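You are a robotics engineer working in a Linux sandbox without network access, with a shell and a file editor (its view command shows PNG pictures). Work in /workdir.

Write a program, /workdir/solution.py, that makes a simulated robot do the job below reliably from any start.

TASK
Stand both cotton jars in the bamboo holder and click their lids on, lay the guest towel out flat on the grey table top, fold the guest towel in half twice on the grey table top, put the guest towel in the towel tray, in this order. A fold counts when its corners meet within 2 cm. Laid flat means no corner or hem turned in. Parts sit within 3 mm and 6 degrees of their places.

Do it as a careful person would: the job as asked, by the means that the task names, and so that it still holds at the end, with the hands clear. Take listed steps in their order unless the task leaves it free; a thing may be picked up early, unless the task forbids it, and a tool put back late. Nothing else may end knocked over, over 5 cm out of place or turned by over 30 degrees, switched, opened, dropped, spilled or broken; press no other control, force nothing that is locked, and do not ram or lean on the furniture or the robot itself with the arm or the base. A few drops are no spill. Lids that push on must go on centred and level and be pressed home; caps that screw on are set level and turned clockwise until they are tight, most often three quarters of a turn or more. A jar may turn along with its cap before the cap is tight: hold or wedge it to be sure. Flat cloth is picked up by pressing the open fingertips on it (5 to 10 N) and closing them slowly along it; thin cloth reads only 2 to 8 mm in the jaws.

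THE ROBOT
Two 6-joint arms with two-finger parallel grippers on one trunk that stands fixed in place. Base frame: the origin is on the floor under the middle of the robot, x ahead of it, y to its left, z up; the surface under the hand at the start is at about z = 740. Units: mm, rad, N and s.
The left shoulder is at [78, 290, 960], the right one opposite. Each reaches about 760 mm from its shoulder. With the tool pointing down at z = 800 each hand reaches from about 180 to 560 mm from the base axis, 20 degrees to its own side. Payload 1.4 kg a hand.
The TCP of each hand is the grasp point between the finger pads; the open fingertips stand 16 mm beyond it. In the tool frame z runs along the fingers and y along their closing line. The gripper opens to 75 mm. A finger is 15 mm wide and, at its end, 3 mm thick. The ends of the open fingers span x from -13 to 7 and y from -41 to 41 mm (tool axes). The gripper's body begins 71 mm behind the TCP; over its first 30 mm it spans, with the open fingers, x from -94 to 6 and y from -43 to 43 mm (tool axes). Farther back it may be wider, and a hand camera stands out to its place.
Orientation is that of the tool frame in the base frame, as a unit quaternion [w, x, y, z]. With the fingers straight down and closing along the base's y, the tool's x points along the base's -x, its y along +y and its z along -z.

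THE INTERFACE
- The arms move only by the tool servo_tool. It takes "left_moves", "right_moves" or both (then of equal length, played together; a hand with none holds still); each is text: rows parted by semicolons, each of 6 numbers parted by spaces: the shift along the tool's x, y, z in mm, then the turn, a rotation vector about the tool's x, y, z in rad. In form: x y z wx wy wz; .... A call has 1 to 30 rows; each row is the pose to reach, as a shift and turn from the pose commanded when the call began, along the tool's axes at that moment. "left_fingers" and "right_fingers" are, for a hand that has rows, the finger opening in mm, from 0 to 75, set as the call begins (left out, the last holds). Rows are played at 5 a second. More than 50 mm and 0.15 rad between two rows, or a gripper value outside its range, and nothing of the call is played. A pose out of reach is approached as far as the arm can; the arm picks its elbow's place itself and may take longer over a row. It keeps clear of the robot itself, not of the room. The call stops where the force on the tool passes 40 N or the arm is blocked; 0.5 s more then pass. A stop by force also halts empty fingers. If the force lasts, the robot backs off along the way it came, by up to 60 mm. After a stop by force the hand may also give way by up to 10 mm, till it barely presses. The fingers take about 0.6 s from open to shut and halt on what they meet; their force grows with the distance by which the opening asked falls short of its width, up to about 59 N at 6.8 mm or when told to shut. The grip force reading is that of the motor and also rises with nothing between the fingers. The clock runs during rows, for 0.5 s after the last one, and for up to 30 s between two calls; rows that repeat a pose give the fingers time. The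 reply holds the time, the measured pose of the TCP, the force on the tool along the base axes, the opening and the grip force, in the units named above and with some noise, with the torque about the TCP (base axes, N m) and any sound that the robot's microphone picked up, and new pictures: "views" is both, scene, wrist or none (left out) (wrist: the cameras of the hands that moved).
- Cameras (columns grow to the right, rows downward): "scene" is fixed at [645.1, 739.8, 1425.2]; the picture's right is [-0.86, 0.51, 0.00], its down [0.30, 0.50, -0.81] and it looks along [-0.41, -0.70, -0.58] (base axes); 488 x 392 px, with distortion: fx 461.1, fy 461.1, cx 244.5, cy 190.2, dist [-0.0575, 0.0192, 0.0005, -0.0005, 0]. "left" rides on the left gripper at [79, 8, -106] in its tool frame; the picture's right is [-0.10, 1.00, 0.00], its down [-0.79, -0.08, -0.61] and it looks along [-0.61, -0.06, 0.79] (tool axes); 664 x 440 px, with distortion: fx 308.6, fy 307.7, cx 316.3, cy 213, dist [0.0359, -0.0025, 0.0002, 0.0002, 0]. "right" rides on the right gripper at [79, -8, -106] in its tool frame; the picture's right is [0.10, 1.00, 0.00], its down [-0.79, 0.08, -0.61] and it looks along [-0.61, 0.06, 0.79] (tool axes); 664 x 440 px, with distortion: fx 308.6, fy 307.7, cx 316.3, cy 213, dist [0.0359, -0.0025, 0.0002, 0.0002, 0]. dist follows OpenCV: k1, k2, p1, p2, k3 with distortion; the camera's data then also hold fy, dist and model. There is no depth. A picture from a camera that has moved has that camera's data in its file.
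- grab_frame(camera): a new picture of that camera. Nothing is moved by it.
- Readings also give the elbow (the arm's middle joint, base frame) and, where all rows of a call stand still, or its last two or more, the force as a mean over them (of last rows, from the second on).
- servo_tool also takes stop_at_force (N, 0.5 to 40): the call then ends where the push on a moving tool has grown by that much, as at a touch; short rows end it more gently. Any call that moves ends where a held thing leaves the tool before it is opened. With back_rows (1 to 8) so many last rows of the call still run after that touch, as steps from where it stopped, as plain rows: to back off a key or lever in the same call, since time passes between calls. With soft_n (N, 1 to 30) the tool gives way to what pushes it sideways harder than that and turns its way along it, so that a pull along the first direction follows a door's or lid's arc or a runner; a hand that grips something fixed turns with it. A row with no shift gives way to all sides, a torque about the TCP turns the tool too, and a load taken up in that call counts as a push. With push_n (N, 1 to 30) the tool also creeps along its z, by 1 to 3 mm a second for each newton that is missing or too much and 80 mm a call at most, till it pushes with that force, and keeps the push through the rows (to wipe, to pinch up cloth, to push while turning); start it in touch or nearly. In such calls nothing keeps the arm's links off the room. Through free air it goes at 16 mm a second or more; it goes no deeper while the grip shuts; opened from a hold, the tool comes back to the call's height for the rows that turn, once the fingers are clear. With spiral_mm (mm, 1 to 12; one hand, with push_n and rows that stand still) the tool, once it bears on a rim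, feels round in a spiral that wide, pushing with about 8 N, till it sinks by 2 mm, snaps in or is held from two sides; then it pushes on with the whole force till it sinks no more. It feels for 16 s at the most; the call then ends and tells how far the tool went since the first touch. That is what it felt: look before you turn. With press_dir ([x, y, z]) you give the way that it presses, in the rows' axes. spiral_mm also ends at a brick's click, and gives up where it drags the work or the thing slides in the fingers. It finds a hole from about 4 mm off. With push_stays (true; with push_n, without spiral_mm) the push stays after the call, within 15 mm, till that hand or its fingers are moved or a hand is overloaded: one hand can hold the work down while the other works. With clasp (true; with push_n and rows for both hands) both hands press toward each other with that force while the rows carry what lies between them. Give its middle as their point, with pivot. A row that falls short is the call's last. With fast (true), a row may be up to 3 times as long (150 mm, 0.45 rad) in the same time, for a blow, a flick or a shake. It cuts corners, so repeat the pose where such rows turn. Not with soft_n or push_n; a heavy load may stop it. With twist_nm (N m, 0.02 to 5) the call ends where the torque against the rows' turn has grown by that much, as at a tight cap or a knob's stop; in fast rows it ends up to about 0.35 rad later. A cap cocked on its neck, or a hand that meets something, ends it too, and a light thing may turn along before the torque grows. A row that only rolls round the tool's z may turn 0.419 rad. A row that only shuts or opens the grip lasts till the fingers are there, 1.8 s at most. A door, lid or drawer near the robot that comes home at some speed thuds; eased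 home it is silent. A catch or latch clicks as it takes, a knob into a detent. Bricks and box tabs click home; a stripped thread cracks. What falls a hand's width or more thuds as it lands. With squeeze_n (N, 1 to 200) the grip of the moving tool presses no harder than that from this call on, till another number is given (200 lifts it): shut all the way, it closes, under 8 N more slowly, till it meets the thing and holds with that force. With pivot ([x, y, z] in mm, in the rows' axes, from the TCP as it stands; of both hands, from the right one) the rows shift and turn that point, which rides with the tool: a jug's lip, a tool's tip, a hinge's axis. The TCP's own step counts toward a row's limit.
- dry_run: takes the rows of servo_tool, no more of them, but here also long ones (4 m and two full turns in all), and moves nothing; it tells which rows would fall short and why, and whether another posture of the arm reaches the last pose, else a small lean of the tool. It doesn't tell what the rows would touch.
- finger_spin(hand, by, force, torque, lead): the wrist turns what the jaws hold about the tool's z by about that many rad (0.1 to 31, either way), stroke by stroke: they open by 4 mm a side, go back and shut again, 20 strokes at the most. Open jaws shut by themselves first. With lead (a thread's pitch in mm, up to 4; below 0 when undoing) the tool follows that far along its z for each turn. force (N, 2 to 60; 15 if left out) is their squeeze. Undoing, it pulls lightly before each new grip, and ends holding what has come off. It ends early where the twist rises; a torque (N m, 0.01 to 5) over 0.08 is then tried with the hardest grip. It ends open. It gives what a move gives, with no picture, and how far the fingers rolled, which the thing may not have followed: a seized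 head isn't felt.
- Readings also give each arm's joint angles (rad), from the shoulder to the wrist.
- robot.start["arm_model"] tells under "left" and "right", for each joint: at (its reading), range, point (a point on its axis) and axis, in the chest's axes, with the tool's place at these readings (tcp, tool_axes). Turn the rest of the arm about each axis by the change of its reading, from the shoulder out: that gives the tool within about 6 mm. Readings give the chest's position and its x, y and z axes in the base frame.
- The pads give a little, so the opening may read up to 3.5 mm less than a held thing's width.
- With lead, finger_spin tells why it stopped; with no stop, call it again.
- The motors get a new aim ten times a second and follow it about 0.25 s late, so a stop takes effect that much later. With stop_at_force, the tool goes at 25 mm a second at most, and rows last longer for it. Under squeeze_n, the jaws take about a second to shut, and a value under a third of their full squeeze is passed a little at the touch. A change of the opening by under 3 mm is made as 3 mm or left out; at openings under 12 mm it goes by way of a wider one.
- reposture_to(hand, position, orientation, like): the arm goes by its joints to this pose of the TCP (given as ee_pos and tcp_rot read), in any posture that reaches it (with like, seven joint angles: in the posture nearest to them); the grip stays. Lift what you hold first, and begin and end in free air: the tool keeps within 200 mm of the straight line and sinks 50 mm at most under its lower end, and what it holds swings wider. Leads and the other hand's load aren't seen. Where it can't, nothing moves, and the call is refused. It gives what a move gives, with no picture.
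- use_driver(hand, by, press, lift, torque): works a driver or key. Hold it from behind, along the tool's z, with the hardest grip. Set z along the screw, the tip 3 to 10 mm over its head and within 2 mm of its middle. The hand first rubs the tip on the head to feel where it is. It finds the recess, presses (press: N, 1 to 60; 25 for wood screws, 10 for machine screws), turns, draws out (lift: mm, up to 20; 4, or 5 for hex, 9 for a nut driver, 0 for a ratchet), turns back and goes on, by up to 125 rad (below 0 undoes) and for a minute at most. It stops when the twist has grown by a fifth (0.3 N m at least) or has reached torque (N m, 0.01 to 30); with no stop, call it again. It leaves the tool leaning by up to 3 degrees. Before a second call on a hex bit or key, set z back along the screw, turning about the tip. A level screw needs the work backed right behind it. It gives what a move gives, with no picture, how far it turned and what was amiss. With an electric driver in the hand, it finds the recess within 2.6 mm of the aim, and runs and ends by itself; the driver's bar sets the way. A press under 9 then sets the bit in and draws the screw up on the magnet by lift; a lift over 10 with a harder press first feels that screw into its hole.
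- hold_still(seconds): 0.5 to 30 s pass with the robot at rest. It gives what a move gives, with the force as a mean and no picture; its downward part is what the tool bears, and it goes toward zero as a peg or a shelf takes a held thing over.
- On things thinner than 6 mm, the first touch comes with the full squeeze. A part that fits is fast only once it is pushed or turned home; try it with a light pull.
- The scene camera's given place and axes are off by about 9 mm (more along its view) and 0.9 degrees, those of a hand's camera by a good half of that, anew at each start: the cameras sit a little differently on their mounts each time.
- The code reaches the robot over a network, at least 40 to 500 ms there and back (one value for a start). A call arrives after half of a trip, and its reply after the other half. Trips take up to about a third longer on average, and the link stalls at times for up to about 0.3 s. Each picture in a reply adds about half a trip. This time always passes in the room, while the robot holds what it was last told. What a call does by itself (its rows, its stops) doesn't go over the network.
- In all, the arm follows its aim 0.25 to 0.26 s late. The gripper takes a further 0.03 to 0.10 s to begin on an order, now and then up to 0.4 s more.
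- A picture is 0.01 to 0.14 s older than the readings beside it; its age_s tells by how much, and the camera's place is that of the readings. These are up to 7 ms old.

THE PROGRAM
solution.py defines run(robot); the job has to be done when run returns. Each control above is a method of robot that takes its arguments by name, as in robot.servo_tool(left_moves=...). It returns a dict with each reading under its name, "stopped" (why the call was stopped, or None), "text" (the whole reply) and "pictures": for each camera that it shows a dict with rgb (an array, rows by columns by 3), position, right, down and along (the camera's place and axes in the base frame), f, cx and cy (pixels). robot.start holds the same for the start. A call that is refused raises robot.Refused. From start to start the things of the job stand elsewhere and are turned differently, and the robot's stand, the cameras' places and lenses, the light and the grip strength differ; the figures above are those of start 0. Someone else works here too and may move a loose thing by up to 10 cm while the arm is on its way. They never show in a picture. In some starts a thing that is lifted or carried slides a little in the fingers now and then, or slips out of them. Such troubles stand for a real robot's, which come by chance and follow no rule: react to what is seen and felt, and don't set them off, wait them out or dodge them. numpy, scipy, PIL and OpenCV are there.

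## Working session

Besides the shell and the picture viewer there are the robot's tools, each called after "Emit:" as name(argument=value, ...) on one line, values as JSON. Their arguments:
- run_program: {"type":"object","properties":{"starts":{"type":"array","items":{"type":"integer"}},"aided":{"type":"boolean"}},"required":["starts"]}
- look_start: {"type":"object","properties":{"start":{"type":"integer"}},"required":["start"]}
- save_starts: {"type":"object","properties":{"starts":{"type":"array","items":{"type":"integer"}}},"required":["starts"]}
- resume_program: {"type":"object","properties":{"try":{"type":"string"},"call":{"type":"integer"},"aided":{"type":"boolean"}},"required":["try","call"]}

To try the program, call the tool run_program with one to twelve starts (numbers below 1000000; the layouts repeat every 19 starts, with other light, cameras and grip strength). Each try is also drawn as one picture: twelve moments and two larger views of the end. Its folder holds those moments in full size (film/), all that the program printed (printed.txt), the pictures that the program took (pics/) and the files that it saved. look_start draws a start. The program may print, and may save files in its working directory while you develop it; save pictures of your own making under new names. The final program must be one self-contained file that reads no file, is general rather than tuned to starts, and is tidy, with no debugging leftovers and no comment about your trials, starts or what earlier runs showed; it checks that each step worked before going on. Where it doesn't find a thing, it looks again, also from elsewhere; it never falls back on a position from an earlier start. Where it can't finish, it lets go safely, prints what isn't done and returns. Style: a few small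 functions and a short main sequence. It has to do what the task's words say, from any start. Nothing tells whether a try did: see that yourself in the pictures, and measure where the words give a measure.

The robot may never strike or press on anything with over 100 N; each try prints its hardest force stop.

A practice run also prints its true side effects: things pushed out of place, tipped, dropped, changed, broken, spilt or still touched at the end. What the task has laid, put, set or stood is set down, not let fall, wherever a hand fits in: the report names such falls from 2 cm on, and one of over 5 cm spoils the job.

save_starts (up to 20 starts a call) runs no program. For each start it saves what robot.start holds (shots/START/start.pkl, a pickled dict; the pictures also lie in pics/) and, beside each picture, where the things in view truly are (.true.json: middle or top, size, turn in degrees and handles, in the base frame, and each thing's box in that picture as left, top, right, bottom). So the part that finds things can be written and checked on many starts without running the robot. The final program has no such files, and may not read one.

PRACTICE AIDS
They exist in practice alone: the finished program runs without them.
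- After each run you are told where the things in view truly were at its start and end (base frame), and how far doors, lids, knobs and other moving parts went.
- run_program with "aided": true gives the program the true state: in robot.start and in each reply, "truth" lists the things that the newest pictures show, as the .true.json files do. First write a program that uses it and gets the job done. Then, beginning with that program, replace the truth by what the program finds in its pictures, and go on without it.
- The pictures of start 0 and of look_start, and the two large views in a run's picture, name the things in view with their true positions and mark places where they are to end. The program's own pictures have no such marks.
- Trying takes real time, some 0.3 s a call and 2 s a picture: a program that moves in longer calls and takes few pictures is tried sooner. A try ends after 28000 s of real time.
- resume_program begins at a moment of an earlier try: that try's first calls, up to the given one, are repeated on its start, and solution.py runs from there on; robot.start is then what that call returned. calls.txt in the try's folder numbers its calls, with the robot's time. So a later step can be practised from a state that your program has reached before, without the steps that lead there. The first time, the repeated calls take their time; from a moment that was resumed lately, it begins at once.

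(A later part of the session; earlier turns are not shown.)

```bash
cd /workdir; cat src/p1_*.py src/p2_*.py
```

```text
"""Stand two cotton jars in their holder and lid them; flatten, fold and put away a guest towel.

The arms' readings are centimetres and degrees off, so the program first looks round with the hand
cameras and fits the arms' errors together with the places of the things. All poses after that are
true ones: 4 x 4 matrices in the base frame, in millimetres.
"""
import copy
import itertools
from collections import namedtuple
from contextlib import suppress
from functools import cached_property
from operator import itemgetter

import cv2
import numpy as np
from scipy.ndimage import gaussian_filter1d, map_coordinates, maximum_filter1d
from scipy.spatial.transform import Rotation

TABLE = 740.0
UP = np.array([0.0, 0.0, 1.0])
by_first = itemgetter(0)


class Failed(Exception):
    """A step could not be done."""


# ---------------------------------------------------------------- geometry

def turn(vector):
    return cv2.Rodrigues(np.asarray(vector, float))[0]


def turn_of(rotation):
    sine = (rotation - rotation.T)[[2, 0, 1], [1, 2, 0]] / 2
    if np.trace(rotation) < 0:
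        return Rotation.from_matrix(rotation).as_rotvec()
    return sine / np.sinc(np.arctan2(length(sine), (np.trace(rotation) - 1) / 2) / np.pi)


def about_y(angle):
    return turn([0, angle, 0])


def about_z(angle):
    return turn([0, 0, angle])


def frame(place=(0, 0, 0), rotation=None):
    pose = np.eye(4)
    pose[:3, 3] = place
    if rotation is not None:
        pose[:3, :3] = rotation
    return pose


def nudge(twist):
    return frame(twist[:3], turn(twist[3:]))


def twist_of(pose):
    return np.r_[pose[:3, 3], turn_of(pose[:3, :3])]


def inverse(pose):
    return frame(-pose[:3, 3] @ pose[:3, :3], pose[:3, :3].T)


def carry(pose, points):
    return np.asarray(points, float) @ pose[:3, :3].T + pose[:3, 3]


def shifted(pose, shift):
    return frame(shift) @ pose


def raised(pose, z):
    return shifted(pose, UP * max(0, z - pose[2, 3]))


def between(first, last, share):
    swing = turn(share * turn_of(first[:3, :3].T @ last[:3, :3]))
    return frame(first[:3, 3] + share * (last[:3, 3] - first[:3, 3]), first[:3, :3] @ swing)


def length(vector):
    return np.sqrt(np.einsum("...i,...i", vector, vector))


def unit(vector):
    return vector / (length(vector)[..., None] + 1e-12)


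def heading(vector):
    return np.arctan2(vector[1], vector[0])


def toward(angle):
    return np.array([np.cos(angle), np.sin(angle)])


def left_of(vector):
    return np.stack([-vector[..., 1], vector[..., 0]], -1)


def at_height(place, z):
    return np.array([place[0], place[1], z])


def upright(pose, z):
    return frame(at_height(pose[:2, 3], z), about_z(heading(pose[:, 0])))


def off_segment(points, first, last):
    share = np.clip((points - first) @ (last - first) / (length(last - first) ** 2 + 1e-9), 0, 1)
    return length(points - first - share[..., None] * (last - first))


# ---------------------------------------------------------------- the arms' geometry

DOWN = np.diag([-1.0, 1.0, -1.0])
LOWEST = np.array([-2.583, -1.536, 0.5, -1.536, 0.035, -2.059])
HIGHEST = np.array([3.019, 2.059, 3.054, 1.536, 3.107, 2.059])
UPPER_ARM, FOREARM, WRIST_DROP = 264.0, np.array([245.0, 0, 60]), 74.0
WRIST_TO_TCP = np.array([44.0, 0, 166.3])
# The arm's errors: six joint offsets, the shift and lean of its foot, the give of four joints.
USUAL_ERRORS = np.r_[np.zeros(10), -0.012, 0, 1e-3, 1.8e-3, 5.5e-3, 0.03]
ERROR_SPREAD = np.r_[0.02, 0.02, 0.02, 0.06, 0.04, 0.06, 12, 7, 6, 0.004, 0.008, 0.002, 5e-4, 1e-3, 2e-3, 0.016]
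STIFFNESS = np.array([420.0, 420.0, 280.0, 24.0, 24.0, 24.0])
CAMERA_MOUNT = {"left": frame([79.5, 7.9, -105.7], turn([-0.496, -0.548, 1.602])),
                "right": frame([79.5, -7.9, -105.7], turn([-0.533, -0.484, 1.416]))}


def aimed(bearing, tilt=0.0, spin=0.0):
    """The tool pointing down, leaned out along a bearing by tilt and rolled about its axis by spin."""
    return about_z(bearing) @ about_y(-tilt) @ about_z(spin) @ DOWN


class Arm:
    """One arm: its chain of joints, its fitted errors and its camera's mount."""

    def __init__(self, name):
        self.name = name
        self.side = 1.0 if name == "left" else -1.0
        self.foot = np.array([60.0, 300.0 * self.side, 960.0])
        self.errors = USUAL_ERRORS.copy()
        self.mount = CAMERA_MOUNT[name]
        self.white = self.reading = self.joints = self.opening = self.force = self.held = self.order = None
        self.calls = 0

    def chain(self, joints):
        """The tool's pose and the places of shoulder, elbow and the two wrist joints, as built."""
        rotation = about_z(-self.side * joints[0])
        places = [self.foot + rotation[:, 0] * 20]
        links = (UP * UPPER_ARM, FOREARM, -UP * WRIST_DROP)
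        for angle, link in zip(joints[1:4] - [0, np.pi / 2, np.pi / 2], links):
            rotation = rotation @ about_y(angle)
            places.append(places[-1] + rotation @ link)
        rotation = rotation @ turn([self.side * (joints[4] - np.pi / 2), 0, 0])
        rotation = rotation @ about_z(self.side * joints[5]) @ DOWN
        return frame(places[-1] + rotation @ WRIST_TO_TCP, rotation), np.array(places)

    def solve(self, pose):
        """The joint angles of a pose as built; one out of reach gives a straight elbow."""
        wrist = carry(pose, -WRIST_TO_TCP) - self.foot
        bearing = heading(wrist)
        m = about_z(-bearing) @ pose[:3, :3] @ DOWN
        pitch, sway = np.arctan2(m[0, 2], m[2, 2]), np.arcsin(np.clip(-m[1, 2], -1, 1))
        out = length(wrist[:2]) - 20 + WRIST_DROP * np.sin(pitch)
        up = wrist[2] + WRIST_DROP * np.cos(pitch)
        fore = length(FOREARM)
        bend = np.arccos(np.clip((out**2 + up**2 - UPPER_ARM**2 - fore**2) / (2 * UPPER_ARM * fore), -1, 1))
        shoulder = np.arctan2(out, up) - np.arctan2(fore * np.sin(bend), UPPER_ARM + fore * np.cos(bend))
        elbow = bend + np.arctan2(FOREARM[2], FOREARM[0])
        return np.array([-self.side * bearing, shoulder, elbow, pitch + np.pi - shoulder - elbow,
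                         np.pi / 2 + self.side * sway, self.side * np.arctan2(m[1, 0], m[1, 1])])

    def load(self, joints):
        """The torque of the arm's own weight on its second to fifth joint, in N m."""
        tool, places = self.chain(joints)
        middles = np.vstack([(places[:3] + places[1:]) / 2, places[3] + tool[:3, :3] @ [5, 0, 57]])
        weights = np.array([12.8, 9.8, 4.4, 11.3]) / 1000
        moments = np.array([weights[k:] @ (middles[k:, :2] - places[k, :2]) for k in range(4)])
        out = toward(-self.side * joints[0])
        return np.r_[moments[:3] @ out, self.side * np.cos(joints[1:4].sum()) * moments[3] @ left_of(out)]

    def truly(self, joints, errors=None, load=None):
        """Where the tool truly is when the motors read these angles."""
        errors = self.errors if errors is None else errors
        give = np.r_[0, errors[12:] * (self.load(joints) if load is None else load), 0]
        stand = frame(self.foot) @ nudge(errors[6:12]) @ frame(-self.foot)
        return stand @ self.chain(joints + errors[:6] + give)[0]

    def to_joints(self, pose):
        """The motor angles that put the tool truly at a pose."""
        stand = frame(self.foot) @ nudge(self.errors[6:12]) @ frame(-self.foot)
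        joints = self.solve(inverse(stand) @ pose) - self.errors[:6]
        return joints - np.r_[0, self.errors[12:] * self.load(joints), 0]

    def slack(self, pose):
        """How far, in rad, the joints stay from their ends, and the elbow from straight; below zero: out of reach."""
        joints = self.to_joints(pose)
        return min(((joints - LOWEST) * [1, 1, 0.5, 1, 1, 1]).min(), (HIGHEST - joints).min())

    def eased(self, pose):
        """A pose, leaned outward as far as it takes to keep the elbow bent: a straight arm reads false forces."""
        axis = at_height(-left_of(toward(self.bearing(pose[:3, 3]))), 0)
        poses = (frame(pose[:3, 3], turn(angle * axis) @ pose[:3, :3]) for angle in np.arange(0, 0.6, 0.03))
        return next((one for one in poses if self.to_joints(one)[2] > LOWEST[2] + 0.06), pose)

    def pressing(self, pose, force):
        """The pose to aim at so that the soft joints push straight down with a force, the tool resting at a pose."""
        joints = self.to_joints(pose)
        levers = self.chain(joints)[0][2, 3] - np.array([self.chain(joints + step)[0][2, 3] for step in np.eye(6) / 1000])
        return self.truly(joints + force * levers / STIFFNESS)

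    def swing(self, first, last):
        """Poses from one to another with the joints turning evenly, no lower than a straight line."""
        start, end = self.to_joints(first), self.to_joints(last)
        count = rows_between(first, last, ROW_SHIFT)
        path = [self.truly(start + (end - start) * (k + 1) / count) for k in range(count)]
        heights = np.linspace(first[2, 3], last[2, 3], count + 1)[1:]
        return [raised(pose, z) for pose, z in zip(path[:-1], heights)] + [last]

    def bearing(self, place):
        return heading(np.asarray(place)[:2] - self.foot[:2])

    def distance(self, place):
        return length(np.asarray(place)[:2] - self.foot[:2])

    def polar(self, inward, distance, z, tilt=0.0, spin=0.0):
        """A pose by its bearing toward the robot's middle and its distance from the arm's foot."""
        bearing = -self.side * inward
        place = at_height(self.foot[:2] + distance * toward(bearing), z)
        return frame(place, aimed(bearing, tilt, -self.side * spin))

    def body(self, pose=None):
        """Points along the arm and its hand, at a pose or as they stand."""
        tool, places = self.chain(self.joints if pose is None else self.to_joints(pose))
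        line = np.vstack([places, carry(tool, [[-44, 0, -100], [0, 0, -30], [0, 0, -100], [79, 0, -106]])])
        return np.linspace(line[:-1], line[1:], 6).reshape(-1, 3)

    @property
    def pose(self):
        return self.truly(self.joints)

    @property
    def place(self):
        return self.pose[:3, 3]

    @property
    def aim(self):
        """The pose that the arm was last told to take."""
        return self.truly(self.solve(self.order))

    def built(self, pose):
        """What the arm reads when it truly is at a pose."""
        return self.chain(self.to_joints(pose))[0]


# ---------------------------------------------------------------- moving

ROW_SHIFT, ROW_TURN = 45.0, 0.13


def rows_between(first, last, step):
    shift = length(last[:3, 3] - first[:3, 3])
    swing = length(turn_of(first[:3, :3].T @ last[:3, :3]))
    return int(np.ceil(max(1, shift / step, swing / ROW_TURN)))


class Rig:
    """The robot, commanded in true poses."""

    def __init__(self, robot):
        self.robot, self.heard, self.stopped = robot, "", False
        self.arms = (Arm("left"), Arm("right"))
        self.note(robot.start)
        for arm in self.arms:
            arm.order = arm.reading

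    def other(self, arm):
        return self.arms[arm is self.arms[0]]

    def note(self, reply):
        self.reply = reply
        self.heard += str(reply.get("heard", ""))
        for arm in self.arms:
            w, x, y, z = reply[arm.name + "_tcp_rot"]
            arm.reading = frame(reply[arm.name + "_ee_pos"], Rotation.from_quat([x, y, z, w]).as_matrix())
            arm.joints = arm.solve(arm.reading)
            arm.opening = reply[arm.name + "_opening"]
            arm.force = np.array(reply[arm.name + "_ft_force"])

    def send(self, rows, fingers=None, touching=False, **options):
        """Play {arm: [pose from the last order, ...]} in one call; tell whether it stopped early."""
        for arm, poses in rows.items():
            options[arm.name + "_moves"] = "; ".join(" ".join("%.4f" % v for v in twist_of(p)) for p in poses)
            if fingers is not None:
                options[arm.name + "_fingers"] = fingers
        self.note(self.robot.servo_tool(**options))
        self.stopped = bool(self.reply["stopped"]) or any("out of reach" in key for key in self.reply)
        for arm, poses in rows.items():
            # The standing order is not told: after a stop or a push it is the reading, and near it in free air.
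            arm.calls = 1 if self.stopped or "push_n" in options else min(arm.calls + 1, 6)
            arm.order = between(arm.reading, arm.order @ poses[-1], 1 if touching and arm.calls > 1 else 1 - 1 / arm.calls)
        return self.stopped

    def play(self, steps, views=None, **options):
        """Play {arm: [pose, ...]}, a row for each pose."""
        count = len(next(iter(steps.values())))
        for begin in range(0, count, 30):
            if views and begin + 30 >= count:
                options["views"] = views
            if self.send({arm: [inverse(arm.order) @ arm.built(pose) for pose in poses[begin:begin + 30]]
                          for arm, poses in steps.items()}, **options):
                break
        return self.stopped

    def move(self, ways, step=ROW_SHIFT, rest=0, **options):
        """Move in straight lines through {arm: [pose, ...]}, both arms in time, and rest so many rows."""
        steps = {arm: [arm.aim] for arm in ways}
        for index in range(max(len(way) for way in ways.values())):
            goals = {arm: arm.eased(way[min(index, len(way) - 1)]) for arm, way in ways.items()}
            count = max(rows_between(steps[arm][-1], goal, step) for arm, goal in goals.items())
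            for arm, goal in goals.items():
                steps[arm] += [between(steps[arm][-1], goal, (k + 1) / count) for k in range(count)]
        return self.play({arm: poses[1:] + poses[-1:] * rest for arm, poses in steps.items()}, **options)

    def stay(self, arms, rows, **options):
        return self.send({arm: [np.eye(4)] * rows for arm in arms}, **options)

    def press(self, arm, force):
        """Push straight down from where the tool rests, slowly up to a force, and ease off again."""
        shares = np.r_[np.linspace(0.1, 1, 10), 1, 1, 0.7, 0.4, 0.15, 0]
        return self.play({arm: [arm.pressing(arm.pose, force * share) for share in shares]})

    def views(self, *arms):
        """Pictures from some hands, once they have come to rest."""
        for _ in range(4):
            before = [arm.place for arm in arms]
            self.stay(arms, 1, views="wrist")
            if max(length(arm.place - place) for arm, place in zip(arms, before)) < 2.5:
                break
        return [View(arm, self.reply["pictures"][arm.name], self.other(arm).body()) for arm in arms]
```

```bash
cd /workdir; sed -n 1,500p src/p6_towel.py
```

```text
# ---------------------------------------------------------------- seeing the towel

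LONG, SHORT = 412.0, 290.0
Corner = namedtuple("Corner", "flaw place inward")


def line_through(points):
    """The middle and direction of some points, and how far they stray from that line."""
    middle = points.mean(0)
    _, spread, axes = np.linalg.svd(points - middle, full_matrices=False)
    return middle, axes[0] * np.sign(axes[0] @ (points[-1] - points[0])), spread[1] / np.sqrt(len(points))


def crossing(point, direction, other, other_direction):
    return point + direction * ((other - point) @ left_of(other_direction)) / (direction @ left_of(other_direction))


class Cloth:
    """The towel's outline, anticlockwise in steps of 2 mm, as some views show it at a height over the table."""

    def __init__(self, views, near, height=3):
        self.views, self.grid = views, Grid(near, 480, 2)
        votes = evidence(views, "teal", self.grid, TABLE + height)
        self.teal = cv2.morphologyEx((votes > 0).astype(np.uint8), cv2.MORPH_OPEN, np.ones((3, 3), np.uint8))
        rims = [rim[::-1, 0] * self.grid.cell + self.grid.places[0, 0]
                for rim in cv2.findContours(self.teal, cv2.RETR_EXTERNAL, cv2.CHAIN_APPROX_NONE)[0] if len(rim) > 40]
        if not rims:
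            raise Failed("the towel is not to be seen")
        rim = max(rims, key=lambda rim: len(rim) - length(rim - near[:2]).min())
        rim = gaussian_filter1d(rim.astype(float), 1.2, axis=0, mode="wrap")
        run = np.r_[0, np.cumsum(length(np.roll(rim, -1, 0) - rim))]
        self.outline = np.stack([np.interp(np.arange(0, run[-1], 2), run[:-1], v, period=run[-1]) for v in rim.T], -1)
        self.middle = self.outline.mean(0)
        self.share = cv2.contourArea(self.outline.astype(np.float32)) / (LONG * SHORT)
        self.hidden = self.grid.read(cv2.dilate((votes == 0).astype(np.float32), np.ones((9, 9))), self.outline) > 0

    @cached_property
    def corners(self):
        """The places where the outline turns between two straight legs, those most like a towel's corner first."""
        outline = self.outline
        before, after = (unit(sign * (np.roll(outline, -18 * sign, 0) - outline)) for sign in (-1, 1))
        bend = np.arctan2((left_of(before) * after).sum(1), (before * after).sum(1))
        corners = []
        for at in np.flatnonzero((bend == maximum_filter1d(bend, 25, mode="wrap")) & (bend > 0.7)):
            if np.take(self.hidden, at + np.arange(-10, 11), mode="wrap").any():
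                continue
            legs = (at + np.array([np.arange(-30, -3), np.arange(4, 31)])) % len(outline)
            (one, coming, stray), (other, going, stray_too) = (line_through(outline[leg[~self.hidden[leg]]]) for leg in legs)
            angle = np.arctan2(left_of(coming) @ going, coming @ going)
            if 0.6 < angle < 2.7:
                place = crossing(one, coming, other, going)
                flaw = 3 * abs(angle - np.pi / 2) + stray + stray_too + 0.25 * length(outline - place).min()
                corners.append(Corner(flaw, place, unit(going - coming)))
        return sorted(corners, key=by_first)

    def corner_near(self, place, reach, flaw=np.inf):
        near = [corner for corner in self.corners if length(corner.place - place) < reach and corner.flaw < flaw]
        return min(near, key=lambda corner: length(corner.place - place), default=None)

    def corner_at(self, place, axes, stretch=(10, 45)):
        """Where two edges meet near a place, given the two ways into the cloth.

        The second edge is taken at a stretch of it, by the distances from the corner; None if that is not seen.
        """
        facing = left_of(unit(np.roll(self.outline, -3, 0) - np.roll(self.outline, 3, 0))) @ axes.T
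        for more, edge in itertools.product((45, 0, 0), (0, 1)):
            off, along = ((self.outline - place) @ axes[[edge, 1 - edge]].T).T
            first, last = stretch if edge else (10, 45)
            on = ~self.hidden & (facing[:, edge] > 0.7) & (abs(off) < 48) & (along > first) & (along < last + more)
            if on.sum() >= 3:
                place = place + np.median(off[on]) * axes[edge]
        return place if on.sum() >= 3 else None

    def box(self, away):
        """The corners of the tightest rectangle round the towel: far left, far right, near left, near right."""
        box = cv2.boxPoints(cv2.minAreaRect(self.outline.astype(np.float32))).astype(float)
        box = box[np.argsort(-box @ away)]
        return np.vstack([pair[np.argsort(-pair @ left_of(away))] for pair in (box[:2], box[2:])])

    @cached_property
    def creases(self):
        """How much darker each cell is than those round it, as along the edge of a layer that lies on another."""
        total, weight = 0.0, 1e-6
        for view in self.views:
            light, seen = view.from_above(view.layers["light"], self.grid, TABLE + 8)
            total, weight = total + (1 - light / (cv2.GaussianBlur(light, (0, 0), 3) + 0.01)) * seen**4, weight + seen**4
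        return total / weight

    def edge_shows(self, start, direction):
        """How plainly an edge, begun at a corner about along a direction, goes on over other cloth."""
        inner, best = cv2.erode(self.teal, np.ones((13, 13), np.uint8)), 0.0
        for angle in heading(direction) + np.linspace(-0.2, 0.2, 21):
            line = start + np.arange(40, 300, 2)[:, None] * toward(angle)
            line = line[self.grid.read(inner, line) > 0.5][:40]
            if len(line) > 20:
                best = max(best, np.median(self.grid.read(self.creases, line)))
        return best


def look_at(scene, places, distance):
    """Views of {arm: place}, at once where the arms leave each other room."""
    poses = {arm: scene.viewpoint(arm, at_height(place, TABLE), distance) for arm, place in places.items()}
    poses = {arm: pose for arm, pose in poses.items() if pose is not None}
    if len(poses) == 2 and apart(poses) > 10:
        return scene.look(poses, room=90, fingers=75)
    views = []
    for arm, pose in poses.items():
        other = scene.rig.other(arm)
        if not holds(other):
            scene.park(other)
        if apart({arm: pose, other: None}) > 0:
            views += scene.look({arm: pose}, room=90, fingers=75)
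    return views


def see_towel(scene, near, height=3):
    """Look at the towel with the free hands, from place to place, till all of its outline has been seen."""
    arms, tried = [arm for arm in scene.rig.arms if not holds(arm)], [near + 1000]
    aside = left_of(unit(near)) * 88 * (len(arms) - 1)
    views = look_at(scene, {arm: near + arm.side * aside for arm in arms}, 420)
    for _ in range(7):
        cloth = Cloth(views, near, height)
        hidden = cloth.outline[cloth.hidden]
        hidden = hidden[length(hidden[:, None] - tried).min(1, initial=99) > 70]
        if len(arms) == 1:
            hidden = hidden[length(hidden - scene.rig.other(arms[0]).place[:2]) > 230]
        if not len(hidden):
            break
        tried.append(hidden[(length(hidden[:, None] - hidden) < 120).sum(1).argmax()])
        place = tried[-1] + 20 * unit(tried[-1] - cloth.middle)
        views += look_at(scene, {min(arms, key=lambda arm: arm.distance(place)): place}, 400)
    SHOW(views, cloth)
    return cloth


def find_towel(scene, near):
    """Look for the towel where it should be, then in the tray and all over the table."""
    for place in [near, scene.one("tray").place[:2], (420, 0), (380, 300), (380, -300), (600, 150), (600, -150)]:
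        with suppress(Failed):
            cloth = see_towel(scene, np.array(place, float))
            if cloth.share > 0.1:
                return cloth
    raise Failed("the towel is not to be found")


# ---------------------------------------------------------------- gripping and carrying cloth

CLOTH_TILTS = np.radians([0, 6, 12, -8, 18, -16, 24, -24, 30, 36, 42, 47, 54, 60, 67, 75, 82, 90])
PINCH_INSET, PINCH_OPENING, CLOTH_SQUEEZE = 45.0, 60, 40
# A pinch of one layer reads less than this.
ONE_LAYER = 6.8
# To take so many layers by their edge: how far from it and how high they are pinned, the openings, the most roll,
# the force on the table (a fingertip that is pressed hard sticks, so long sweeps are light), and the edge's height.
BITES = {1: (20, 3.3, [38, 0], 0.1, 13, 3), 2: (22, 6.1, [40, 28, 17, 0], 0.4, 7, 11),
         4: (35, 13, [56, 43, 31, 22, 0], 0.66, 8, 14)}
# A grip shuts in steps, each with its pose and opening. One on an edge has the hand's yaw and tilt, that edge's
# place and height, the way into the cloth, and the way and distance from the nearer corner.
Grip = namedtuple("Grip", "cost poses openings force yaw tilt edge height inward aside", defaults=[None] * 9)
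NO_GRIP = Grip(np.inf)


def fingertips(pose):
    return carry(pose, [-4.6 * np.tanh(10 * pose[2, 0]), 0, 16])


def tips_at(place, rotation):
    return frame(place - fingertips(frame(rotation=rotation)), rotation)


def holds(arm):
    return 1.2 < arm.opening < 25


def apart(poses):
    """How much room there is to spare between the two arms at {arm: pose, or None as it stands}."""
    one, other = (arm.body(pose) for arm, pose in poses.items())
    return length(one[:, None] - other).min() - 138


def possible(scene, arm, pose, opening=10, slack=0.06, room=9):
    """Whether a pose is in reach and has room; the fingertips may be on the table or in the tray."""
    tray = scene.one("tray")
    within = outside("tray", carry(inverse(tray.pose), fingertips(pose))) < -8 - opening / 2
    return arm.slack(pose) > slack and scene.room(arm, shifted(pose, 12 * UP), opening, [tray] * int(within)) > room


def carrying(scene, arm, place, grip=None):
    """The most upright pose with the shut fingertips at a place; an edge that they hold is kept level if it can be."""
    bearing = arm.bearing(place)
    spin = 0 if grip is None else grip.yaw - bearing

    def cost(lean):
        slant = 0 if grip is None else abs(np.sin(lean[0]) * np.cos(spin - lean[1]) - np.sin(grip.tilt))
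        return abs(lean[0]) + abs(lean[1]) / 6 + 2 * slant

    leans = sorted(itertools.product(CLOTH_TILTS, (0, 0.5, -0.5, 1, -1, 1.5, -1.5)), key=cost)
    poses = (tips_at(place, aimed(bearing + swerve, tilt, spin - swerve)) for tilt, swerve in leans)
    return next((pose for pose in poses if possible(scene, arm, pose)), None)


def leaned(scene, arm, pose, back, angles, opening=10):
    """A pose turned about its fingertips, so that they point against a direction, by the first angle that is possible."""
    poses = (tips_at(fingertips(pose), turn(at_height(angle * left_of(back), 0)) @ pose[:3, :3]) for angle in angles)
    return next((pose for pose in poses if possible(scene, arm, pose, opening)), None)


def slant(grip, pose):
    """How far from level the edge is that a grip has taken, with the hand at a pose."""
    return np.inf if pose is None else abs(np.arcsin(pose[2, 0]) + grip.tilt)


def plan_pinch(scene, arm, place, height=1):
    """The easiest way to pinch up the top layer at a place."""
    best = NO_GRIP
    for swerve in sorted(np.radians(np.arange(-75, 76, 15)), key=abs):
        if abs(swerve) >= best.cost:
            break
        poses = (tips_at(at_height(place, TABLE + height), aimed(arm.bearing(place) + swerve, tilt)) for tilt in CLOTH_TILTS)
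        pose = next((pose for pose in poses if possible(scene, arm, pose, PINCH_OPENING)), None)
        if pose is not None:
            cost = abs(swerve) + 2 * np.arccos(-pose[2, 2]) ** 2
            best = min(best, Grip(cost, [pose, pose], [PINCH_OPENING, 0], 9), key=by_first)
    return best


def plan_bite(scene, arm, corner, aside, inward, layers):
    """The ways to take cloth by its edge, beside a corner, most upright first.

    The inner finger pins the cloth, and the hand rolls so that the outer one sweeps along the table and under it.
    """
    (bite, rise, openings, most, force, height), edge = BITES[layers], corner + aside
    pin = at_height(edge + bite * inward, TABLE - 1.5 + rise)
    widths = np.maximum(openings, 2.7 * layers)
    rolls = np.arcsin(np.minimum(rise / widths, most))
    sides = sorted((left_of(inward), -left_of(inward)), key=lambda side: -side @ toward(arm.bearing(edge)))
    for tilt, side in itertools.product(CLOTH_TILTS[:12], sides):
        poses = (tips_at(pin - width / 2 * at_height(np.cos(roll) * inward, np.sin(roll)),
                         turn(at_height(-roll * left_of(inward), 0)) @ aimed(heading(side), tilt))
                 for width, roll in zip(widths, rolls))
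        grip = Grip(abs(tilt), list(poses), openings, force, heading(side), tilt, edge, height, inward, aside)
        if fits(scene, arm, grip):
            yield grip


def fits(scene, arm, grip, **margins):
    return all(possible(scene, arm, grip.poses[step], max(10, grip.openings[step]), **margins) for step in (0, -1))


def aim_again(view, grip):
    """A grip on an edge, moved to where a close view shows that edge and its corner; None if they aren't there."""
    corner, inset = grip.edge - grip.aside, length(grip.aside)
    seen = Cloth([view], grip.edge, grip.height).corner_at(corner, np.array([unit(grip.aside), grip.inward]),
                                                           (inset - 8, inset + 8))
    DBG("aim", view.arm.name, seen is not None and np.array([unit(grip.aside), grip.inward]) @ (seen - corner), "corner", corner)
    if seen is None:
        return None
    return grip._replace(poses=[shifted(pose, at_height(seen - corner, 0)) for pose in grip.poses])


def touch_down(scene, poses, force, heights=(25, 12, 6, 2)):
    """Lower the fingertips to {arm: pose} and press; tell how much higher than that they come to rest."""
    scene.rig.move({arm: [shifted(pose, z * UP) for z in heights] for arm, pose in poses.items()}, 22, touching=True)
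    scene.rig.move({arm: [arm.pressing(shifted(arm.pose, -2 * UP), force)] for arm in poses}, step=6, touching=True)
    return {arm: UP * (fingertips(arm.pose) - fingertips(pose)) for arm, pose in poses.items()}


def grasp(scene, grips):
    """Press the open fingertips down at {arm: grip}, shut them and lift a little; tell whether all hold cloth."""
    rig, first, overs = scene.rig, next(iter(grips.values())), {}
    for arm, grip in grips.items():
        poses = [raised(backed(grip.poses[0], back), grip.poses[0][2, 3] + 100) for back in (45, 90, 0)]
        overs[arm] = next((pose for pose in poses if possible(scene, arm, pose, grip.openings[0])), poses[-1])
    scene.go(overs, room=80, fingers=first.openings[0])
    if first.edge is not None:
        grips = {view.arm: aim_again(view, grips[view.arm]) for view in rig.views(*grips)}
        if not all(grip and fits(scene, arm, grip, slack=-0.1, room=2) for arm, grip in grips.items()):
            DBG("no fit", [g is None for g in grips.values()])
            return False
    rest = touch_down(scene, {arm: grip.poses[0] for arm, grip in grips.items()}, first.force if first.edge is None else 9)
    if first.edge is not None and max(high[2] for high in rest.values()) > 16:
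        DBG("too high", rest.values())
        lift_off(scene, *grips)
        return False
    for step, opening in list(enumerate(first.openings))[1:]:
        ways = {arm: [arm.pressing(shifted(grip.poses[step], rest[arm]), grip.force)] for arm, grip in grips.items()}
        if rig.move(ways, 10 if len(first.openings) == 2 else 7, rest=0 if opening else 4, fingers=opening, squeeze_n=CLOTH_SQUEEZE, touching=True):
            DBG("JAM", step, str(rig.reply["stopped"])[:70])
            rig.move(ways, rest=4, fingers=opening, touching=True)
    rig.move({arm: [shifted(grip.poses[-1], 25 * UP)] for arm, grip in grips.items()}, step=12)
    DBG("lifted", *["%s tilt %.0f rest %.0f op %.1f" % (a.name, np.degrees(np.arccos(-g.poses[0][2, 2])), rest[a][2], a.opening) for a, g in grips.items()], TRUE(*grips))
    return all(holds(arm) for arm in grips)


def smooth_out(scene, arm, pose, openings, onward=np.zeros(2)):
    """Undo a pinch: press down at a pose and open step by step, so that the fingertips spread the ridge again."""
    pose = shifted(pose, touch_down(scene, {arm: pose}, 9, (6, 0))[arm])
    for opening in openings:
        scene.rig.move({arm: [arm.pressing(shifted(pose, at_height(onward * (opening - 16), 0)), 9)]},
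                       step=7, rest=1, fingers=opening, touching=True)
    lift_off(scene, arm)


def pinch(scene, grips, most):
    """Pinch up cloth: harder if a hand comes up empty; lightly and crosswise if it reads more than it should."""
    grasp(scene, grips)
    for arm, grip in grips.items():
        if arm.opening > most:
            smooth_out(scene, arm, shifted(grip.poses[0], 5 * UP), (30, PINCH_OPENING))
            turned = tips_at(fingertips(grip.poses[0]) + 3 * UP, grip.poses[0][:3, :3] @ about_z(np.pi / 2 * arm.side))
            pose = turned if possible(scene, arm, turned, 45) else grip.poses[0]
            grasp(scene, {arm: Grip(0, [pose, pose], [45, 0], 5)})
        if not holds(arm):
            grasp(scene, {arm: grip._replace(force=15)})
    return all(holds(arm) for arm in grips)


def bring(scene, ways, grips=None, step=30, **options):
    """Move the fingertips, with what they hold, in straight lines through {arm: [place, ...]}."""
    ways, poses = {arm: np.vstack([fingertips(arm.aim), way]) for arm, way in ways.items()}, {}
    pieces = int(max(length(np.diff(way, axis=0)).max() for way in ways.values()) / 110) + 1
    for arm, way in ways.items():
        poses[arm] = [arm.aim]
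        for place in np.linspace(way[:-1], way[1:], pieces + 1)[1:].swapaxes(0, 1).reshape(-1, 3):
            pose = carrying(scene, arm, place, grips and grips[arm])
            poses[arm].append(poses[arm][-1] if pose is None else pose)
            if pose is None: DBG("no pose", arm.name, place)
    if scene.rig.move({arm: way[1:] for arm, way in poses.items()}, step, **options):
        DBG("STOPPED", NEWS())
        scene.go({arm: way[-1] for arm, way in poses.items()}, step=step)


def lift_off(scene, *arms):
    scene.rig.move({arm: [shifted(arm.pose, 30 * UP), shifted(arm.pose, 75 * UP)] for arm in arms}, step=15)
    DBG("released", TRUE())


def release(scene, *arms, opening=30):
    scene.rig.stay(arms, 3, fingers=opening)
    lift_off(scene, *arms)


def pat(scene, poses):
    """Press down with the shut fingertips at {arm: pose}, where a grip has left the cloth curled up."""
    scene.go({arm: shifted(pose, 50 * UP) for arm, pose in poses.items()}, fingers=0, rest=1)
    touch_down(scene, poses, 10, (30, 18, 9, 3, 0))
    scene.rig.stay(poses, 2, touching=True)
    lift_off(scene, *poses)


# ---------------------------------------------------------------- laying the towel out

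Station = namedtuple("Station", "middle away")
GRIP_INSET = 13.0
# The hands' way when they lay the hanging towel down: how far from the station's middle, and how high.
LAY = np.array([(-215, 312), (-185, 278), (-70, 226), (20, 156), (90, 60), (124, 10)])


def station_points(station, across, deep):
    """A place by its distances to the left of the station's middle and away from the robot."""
    return station.middle + np.multiply.outer(across, left_of(station.away)) + np.multiply.outer(deep, station.away)


def laying_way(station, arm, span):
    places = np.maximum(station_points(station, arm.side * span / 2, LAY[:, 0]), [200, -np.inf])
    return np.c_[places, TABLE + LAY[:, 1]]


def plan_hem(scene, ends, goals, away):
    """Grips for both hands near the ends of a hem, by which it can be brought to {arm: places}, facing a way."""
    along, grips = unit(ends[1] - ends[0]), {}
    for arm, end in zip(scene.rig.arms, ends):
        for grip in itertools.islice(plan_bite(scene, arm, end, arm.side * GRIP_INSET * along, left_of(along), 1), 4):
            grips[arm] = grip._replace(yaw=grip.yaw + heading(away) - heading(grip.inward))
            if all(carrying(scene, arm, place, grips[arm]) is not None for place in goals[arm]):
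                break
        else:
            return None
    return grips


def clearance(station, points):
    """How far some points keep from the towel, as it lies flat at a station."""
    off = points[:, :2] - station.middle
    return np.maximum(abs(off @ left_of(station.away)) - LONG / 2, abs(off @ station.away) - SHORT / 2).min(-1)


def find_station(scene, holder_yields=False):
    """Where on the table the towel can lie flat, with every step of the work in reach."""
    footprints = [footprint(scene.one(kind)) for kind in ("tray", "holder")]
    if holder_yields:
        scene = copy.copy(scene)
        scene.things = scene.all("table", "tray")
    middles, options = Grid((400, -100), 400, 15).places.reshape(-1, 1, 2), []
    corners = np.array([1, -1, 1, -1]) * LONG / 2, np.array([1, 1, -1, -1]) * SHORT / 2
    feet = np.array([arm.foot[:2] for arm in scene.rig.arms * 2])
    for yaw in np.radians(np.arange(-60, 41, 10)):
        stations = Station(middles, toward(yaw))
        held = station_points(stations, *corners)
        tray, holder = (clearance(stations, points) for points in footprints)
        free = [scene.inside_table(held).min(1) - 5, tray - 42, 22 + holder / 7 if holder_yields else holder - 25]
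        near = [np.maximum(held[..., 0] - 245, -held[..., 1] - 520).min(1), (640 - length(held - feet).max(1)) / 4]
        cost = np.log(np.exp(-np.clip(free + near, -200, 200) / 15).sum(0))
        least = np.min(free[:3 - holder_yields], 0)
        options += [(cost[k], Station(middles[k, 0].astype(float), toward(yaw)))
                    for k in np.argsort(cost + 99 * (least < -6))[:12] if least[k] >= -6]
    for cost, station in sorted(options, key=by_first):
        flat = station_points(station, *corners)
        ways = {arm: laying_way(station, arm, LONG - 2 * GRIP_INSET)[[0, -1]] for arm in scene.rig.arms}
        if (all(plan_hem(scene, flat[2:] + off * station.away, ways, station.away) for off in (-10, 20))
                and plan_folds(scene, flat)):
            DBG("station", -15 * cost, station.middle, np.degrees(heading(station.away)))
            return station
    raise Failed("there is no room on the table to lay the towel out")


def pinch_first(scene, choices, height=1, most=ONE_LAYER):
    """Pinch the towel at the first of some {arm: place} that is in reach and gives a hold."""
    missed = []
    for choice in choices:
        if len(missed) == 3 or any(length(place - other) < 20 for place in choice.values() for other in missed):
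            continue
        grips = {arm: plan_pinch(scene, arm, place, height) for arm, place in choice.items()}
        if max(grip.cost for grip in grips.values()) < np.inf:
            poses = {arm: grips[arm].poses[0] if arm in grips else None for arm in scene.rig.arms}
            scene.park(*[arm for arm in poses if arm not in grips and not holds(arm)])
            if apart(poses) < 0:
                continue
            if pinch(scene, grips, most) or len(grips) == 2:
                return all(holds(arm) for arm in grips)
            missed += choice.values()
    return False


def spot_on(corner):
    return corner.place + PINCH_INSET * corner.inward


def trail(scene, station, arm):
    """Lift the towel by what one hand holds, and draw it out across the station."""
    end = station_points(station, arm.side * (LONG / 2 + 10), -40)
    starts = [station_points(station, -arm.side * across, -40) for across in range(280, -200, -20)]
    start = next(place for place in starts if scene.gap(at_height(place, TABLE)[None]) > 80
                 and carrying(scene, arm, at_height(place, TABLE + 490)) is not None)
    bring(scene, {arm: [at_height((arm.place[:2] + start) / 2, TABLE + 300), at_height(start, TABLE + 490)]}, rest=2)
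    bring(scene, {arm: [at_height(end, TABLE + max(40, 490 - length(start - end)))]})
    DBG("trailed", arm.opening, TRUE(arm))


def span_of(arms):
    return length(fingertips(arms[0].pose) - fingertips(arms[1].pose))


def spread(scene, station):
    """Lift the towel by both hands, stretch it between them and lay it down; tell where they let go."""
    arms = scene.rig.arms
    span = max(span_of(arms) - 20, 220)
    bring(scene, {arm: laying_way(station, arm, span)[:1] for arm in arms})
    while span < 490 and span - span_of(arms) < 20 and all(holds(arm) for arm in arms):
        span += 35
        bring(scene, {arm: laying_way(station, arm, span)[:1] for arm in arms}, step=12)
    span = span_of(arms)
    DBG("taut", span, [a.opening for a in arms], TRUE(*arms))
    bring(scene, {arm: laying_way(station, arm, span) for arm in arms})
    held = np.array([fingertips(arm.pose)[:2] for arm in arms])
    release(scene, *arms, opening=50)
    return held


def likely_corners(cloth, fresh):
    """Places to pinch, the likeliest to be a true corner first; a fresh heap is best taken where it sticks out."""
    def promise(corner):
        return corner.flaw if corner.flaw < 2.5 and not fresh else 15 - length(corner.place - cloth.middle) / 30

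    return [spot_on(corner) for corner in sorted(cloth.corners, key=promise)] + [cloth.middle]


def spread_from_heap(scene, station, spots, **options):
    """Hang the towel by one corner, take what then trails last, which is a corner too, and spread it by both."""
    if not pinch_first(scene, [{arm: place} for place in spots
                               for arm in sorted(scene.rig.arms, key=lambda arm: arm.distance(place))], **options):
        return None
    one, two = sorted(scene.rig.arms, key=holds, reverse=True)
    trail(scene, station, one)
    if not holds(one):
        return None
    cloth = see_towel(scene, station_points(station, two.side * 110, -40))
    corners = sorted(cloth.corners, key=lambda corner: corner.flaw - length(corner.place - one.place[:2]) / 12)
    return spread(scene, station) if pinch_first(scene, [{two: spot_on(corner)} for corner in corners]) else None


def spread_from_peak(scene, station, cloth, held):
    """The towel lies doubled along its diagonal: spread it by the upper free corner and that one's far neighbour."""
    choices = []
    for peak in cloth.corners:
        other = held[length(held - peak.place).argmax()]
        if peak.flaw < 5 and off_segment(peak.place, *held) > 110:
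            leg = max((about_z(angle)[:2, :2] @ peak.inward for angle in (-np.pi / 4, np.pi / 4)),
                      key=lambda leg: leg @ (other - peak.place))
```

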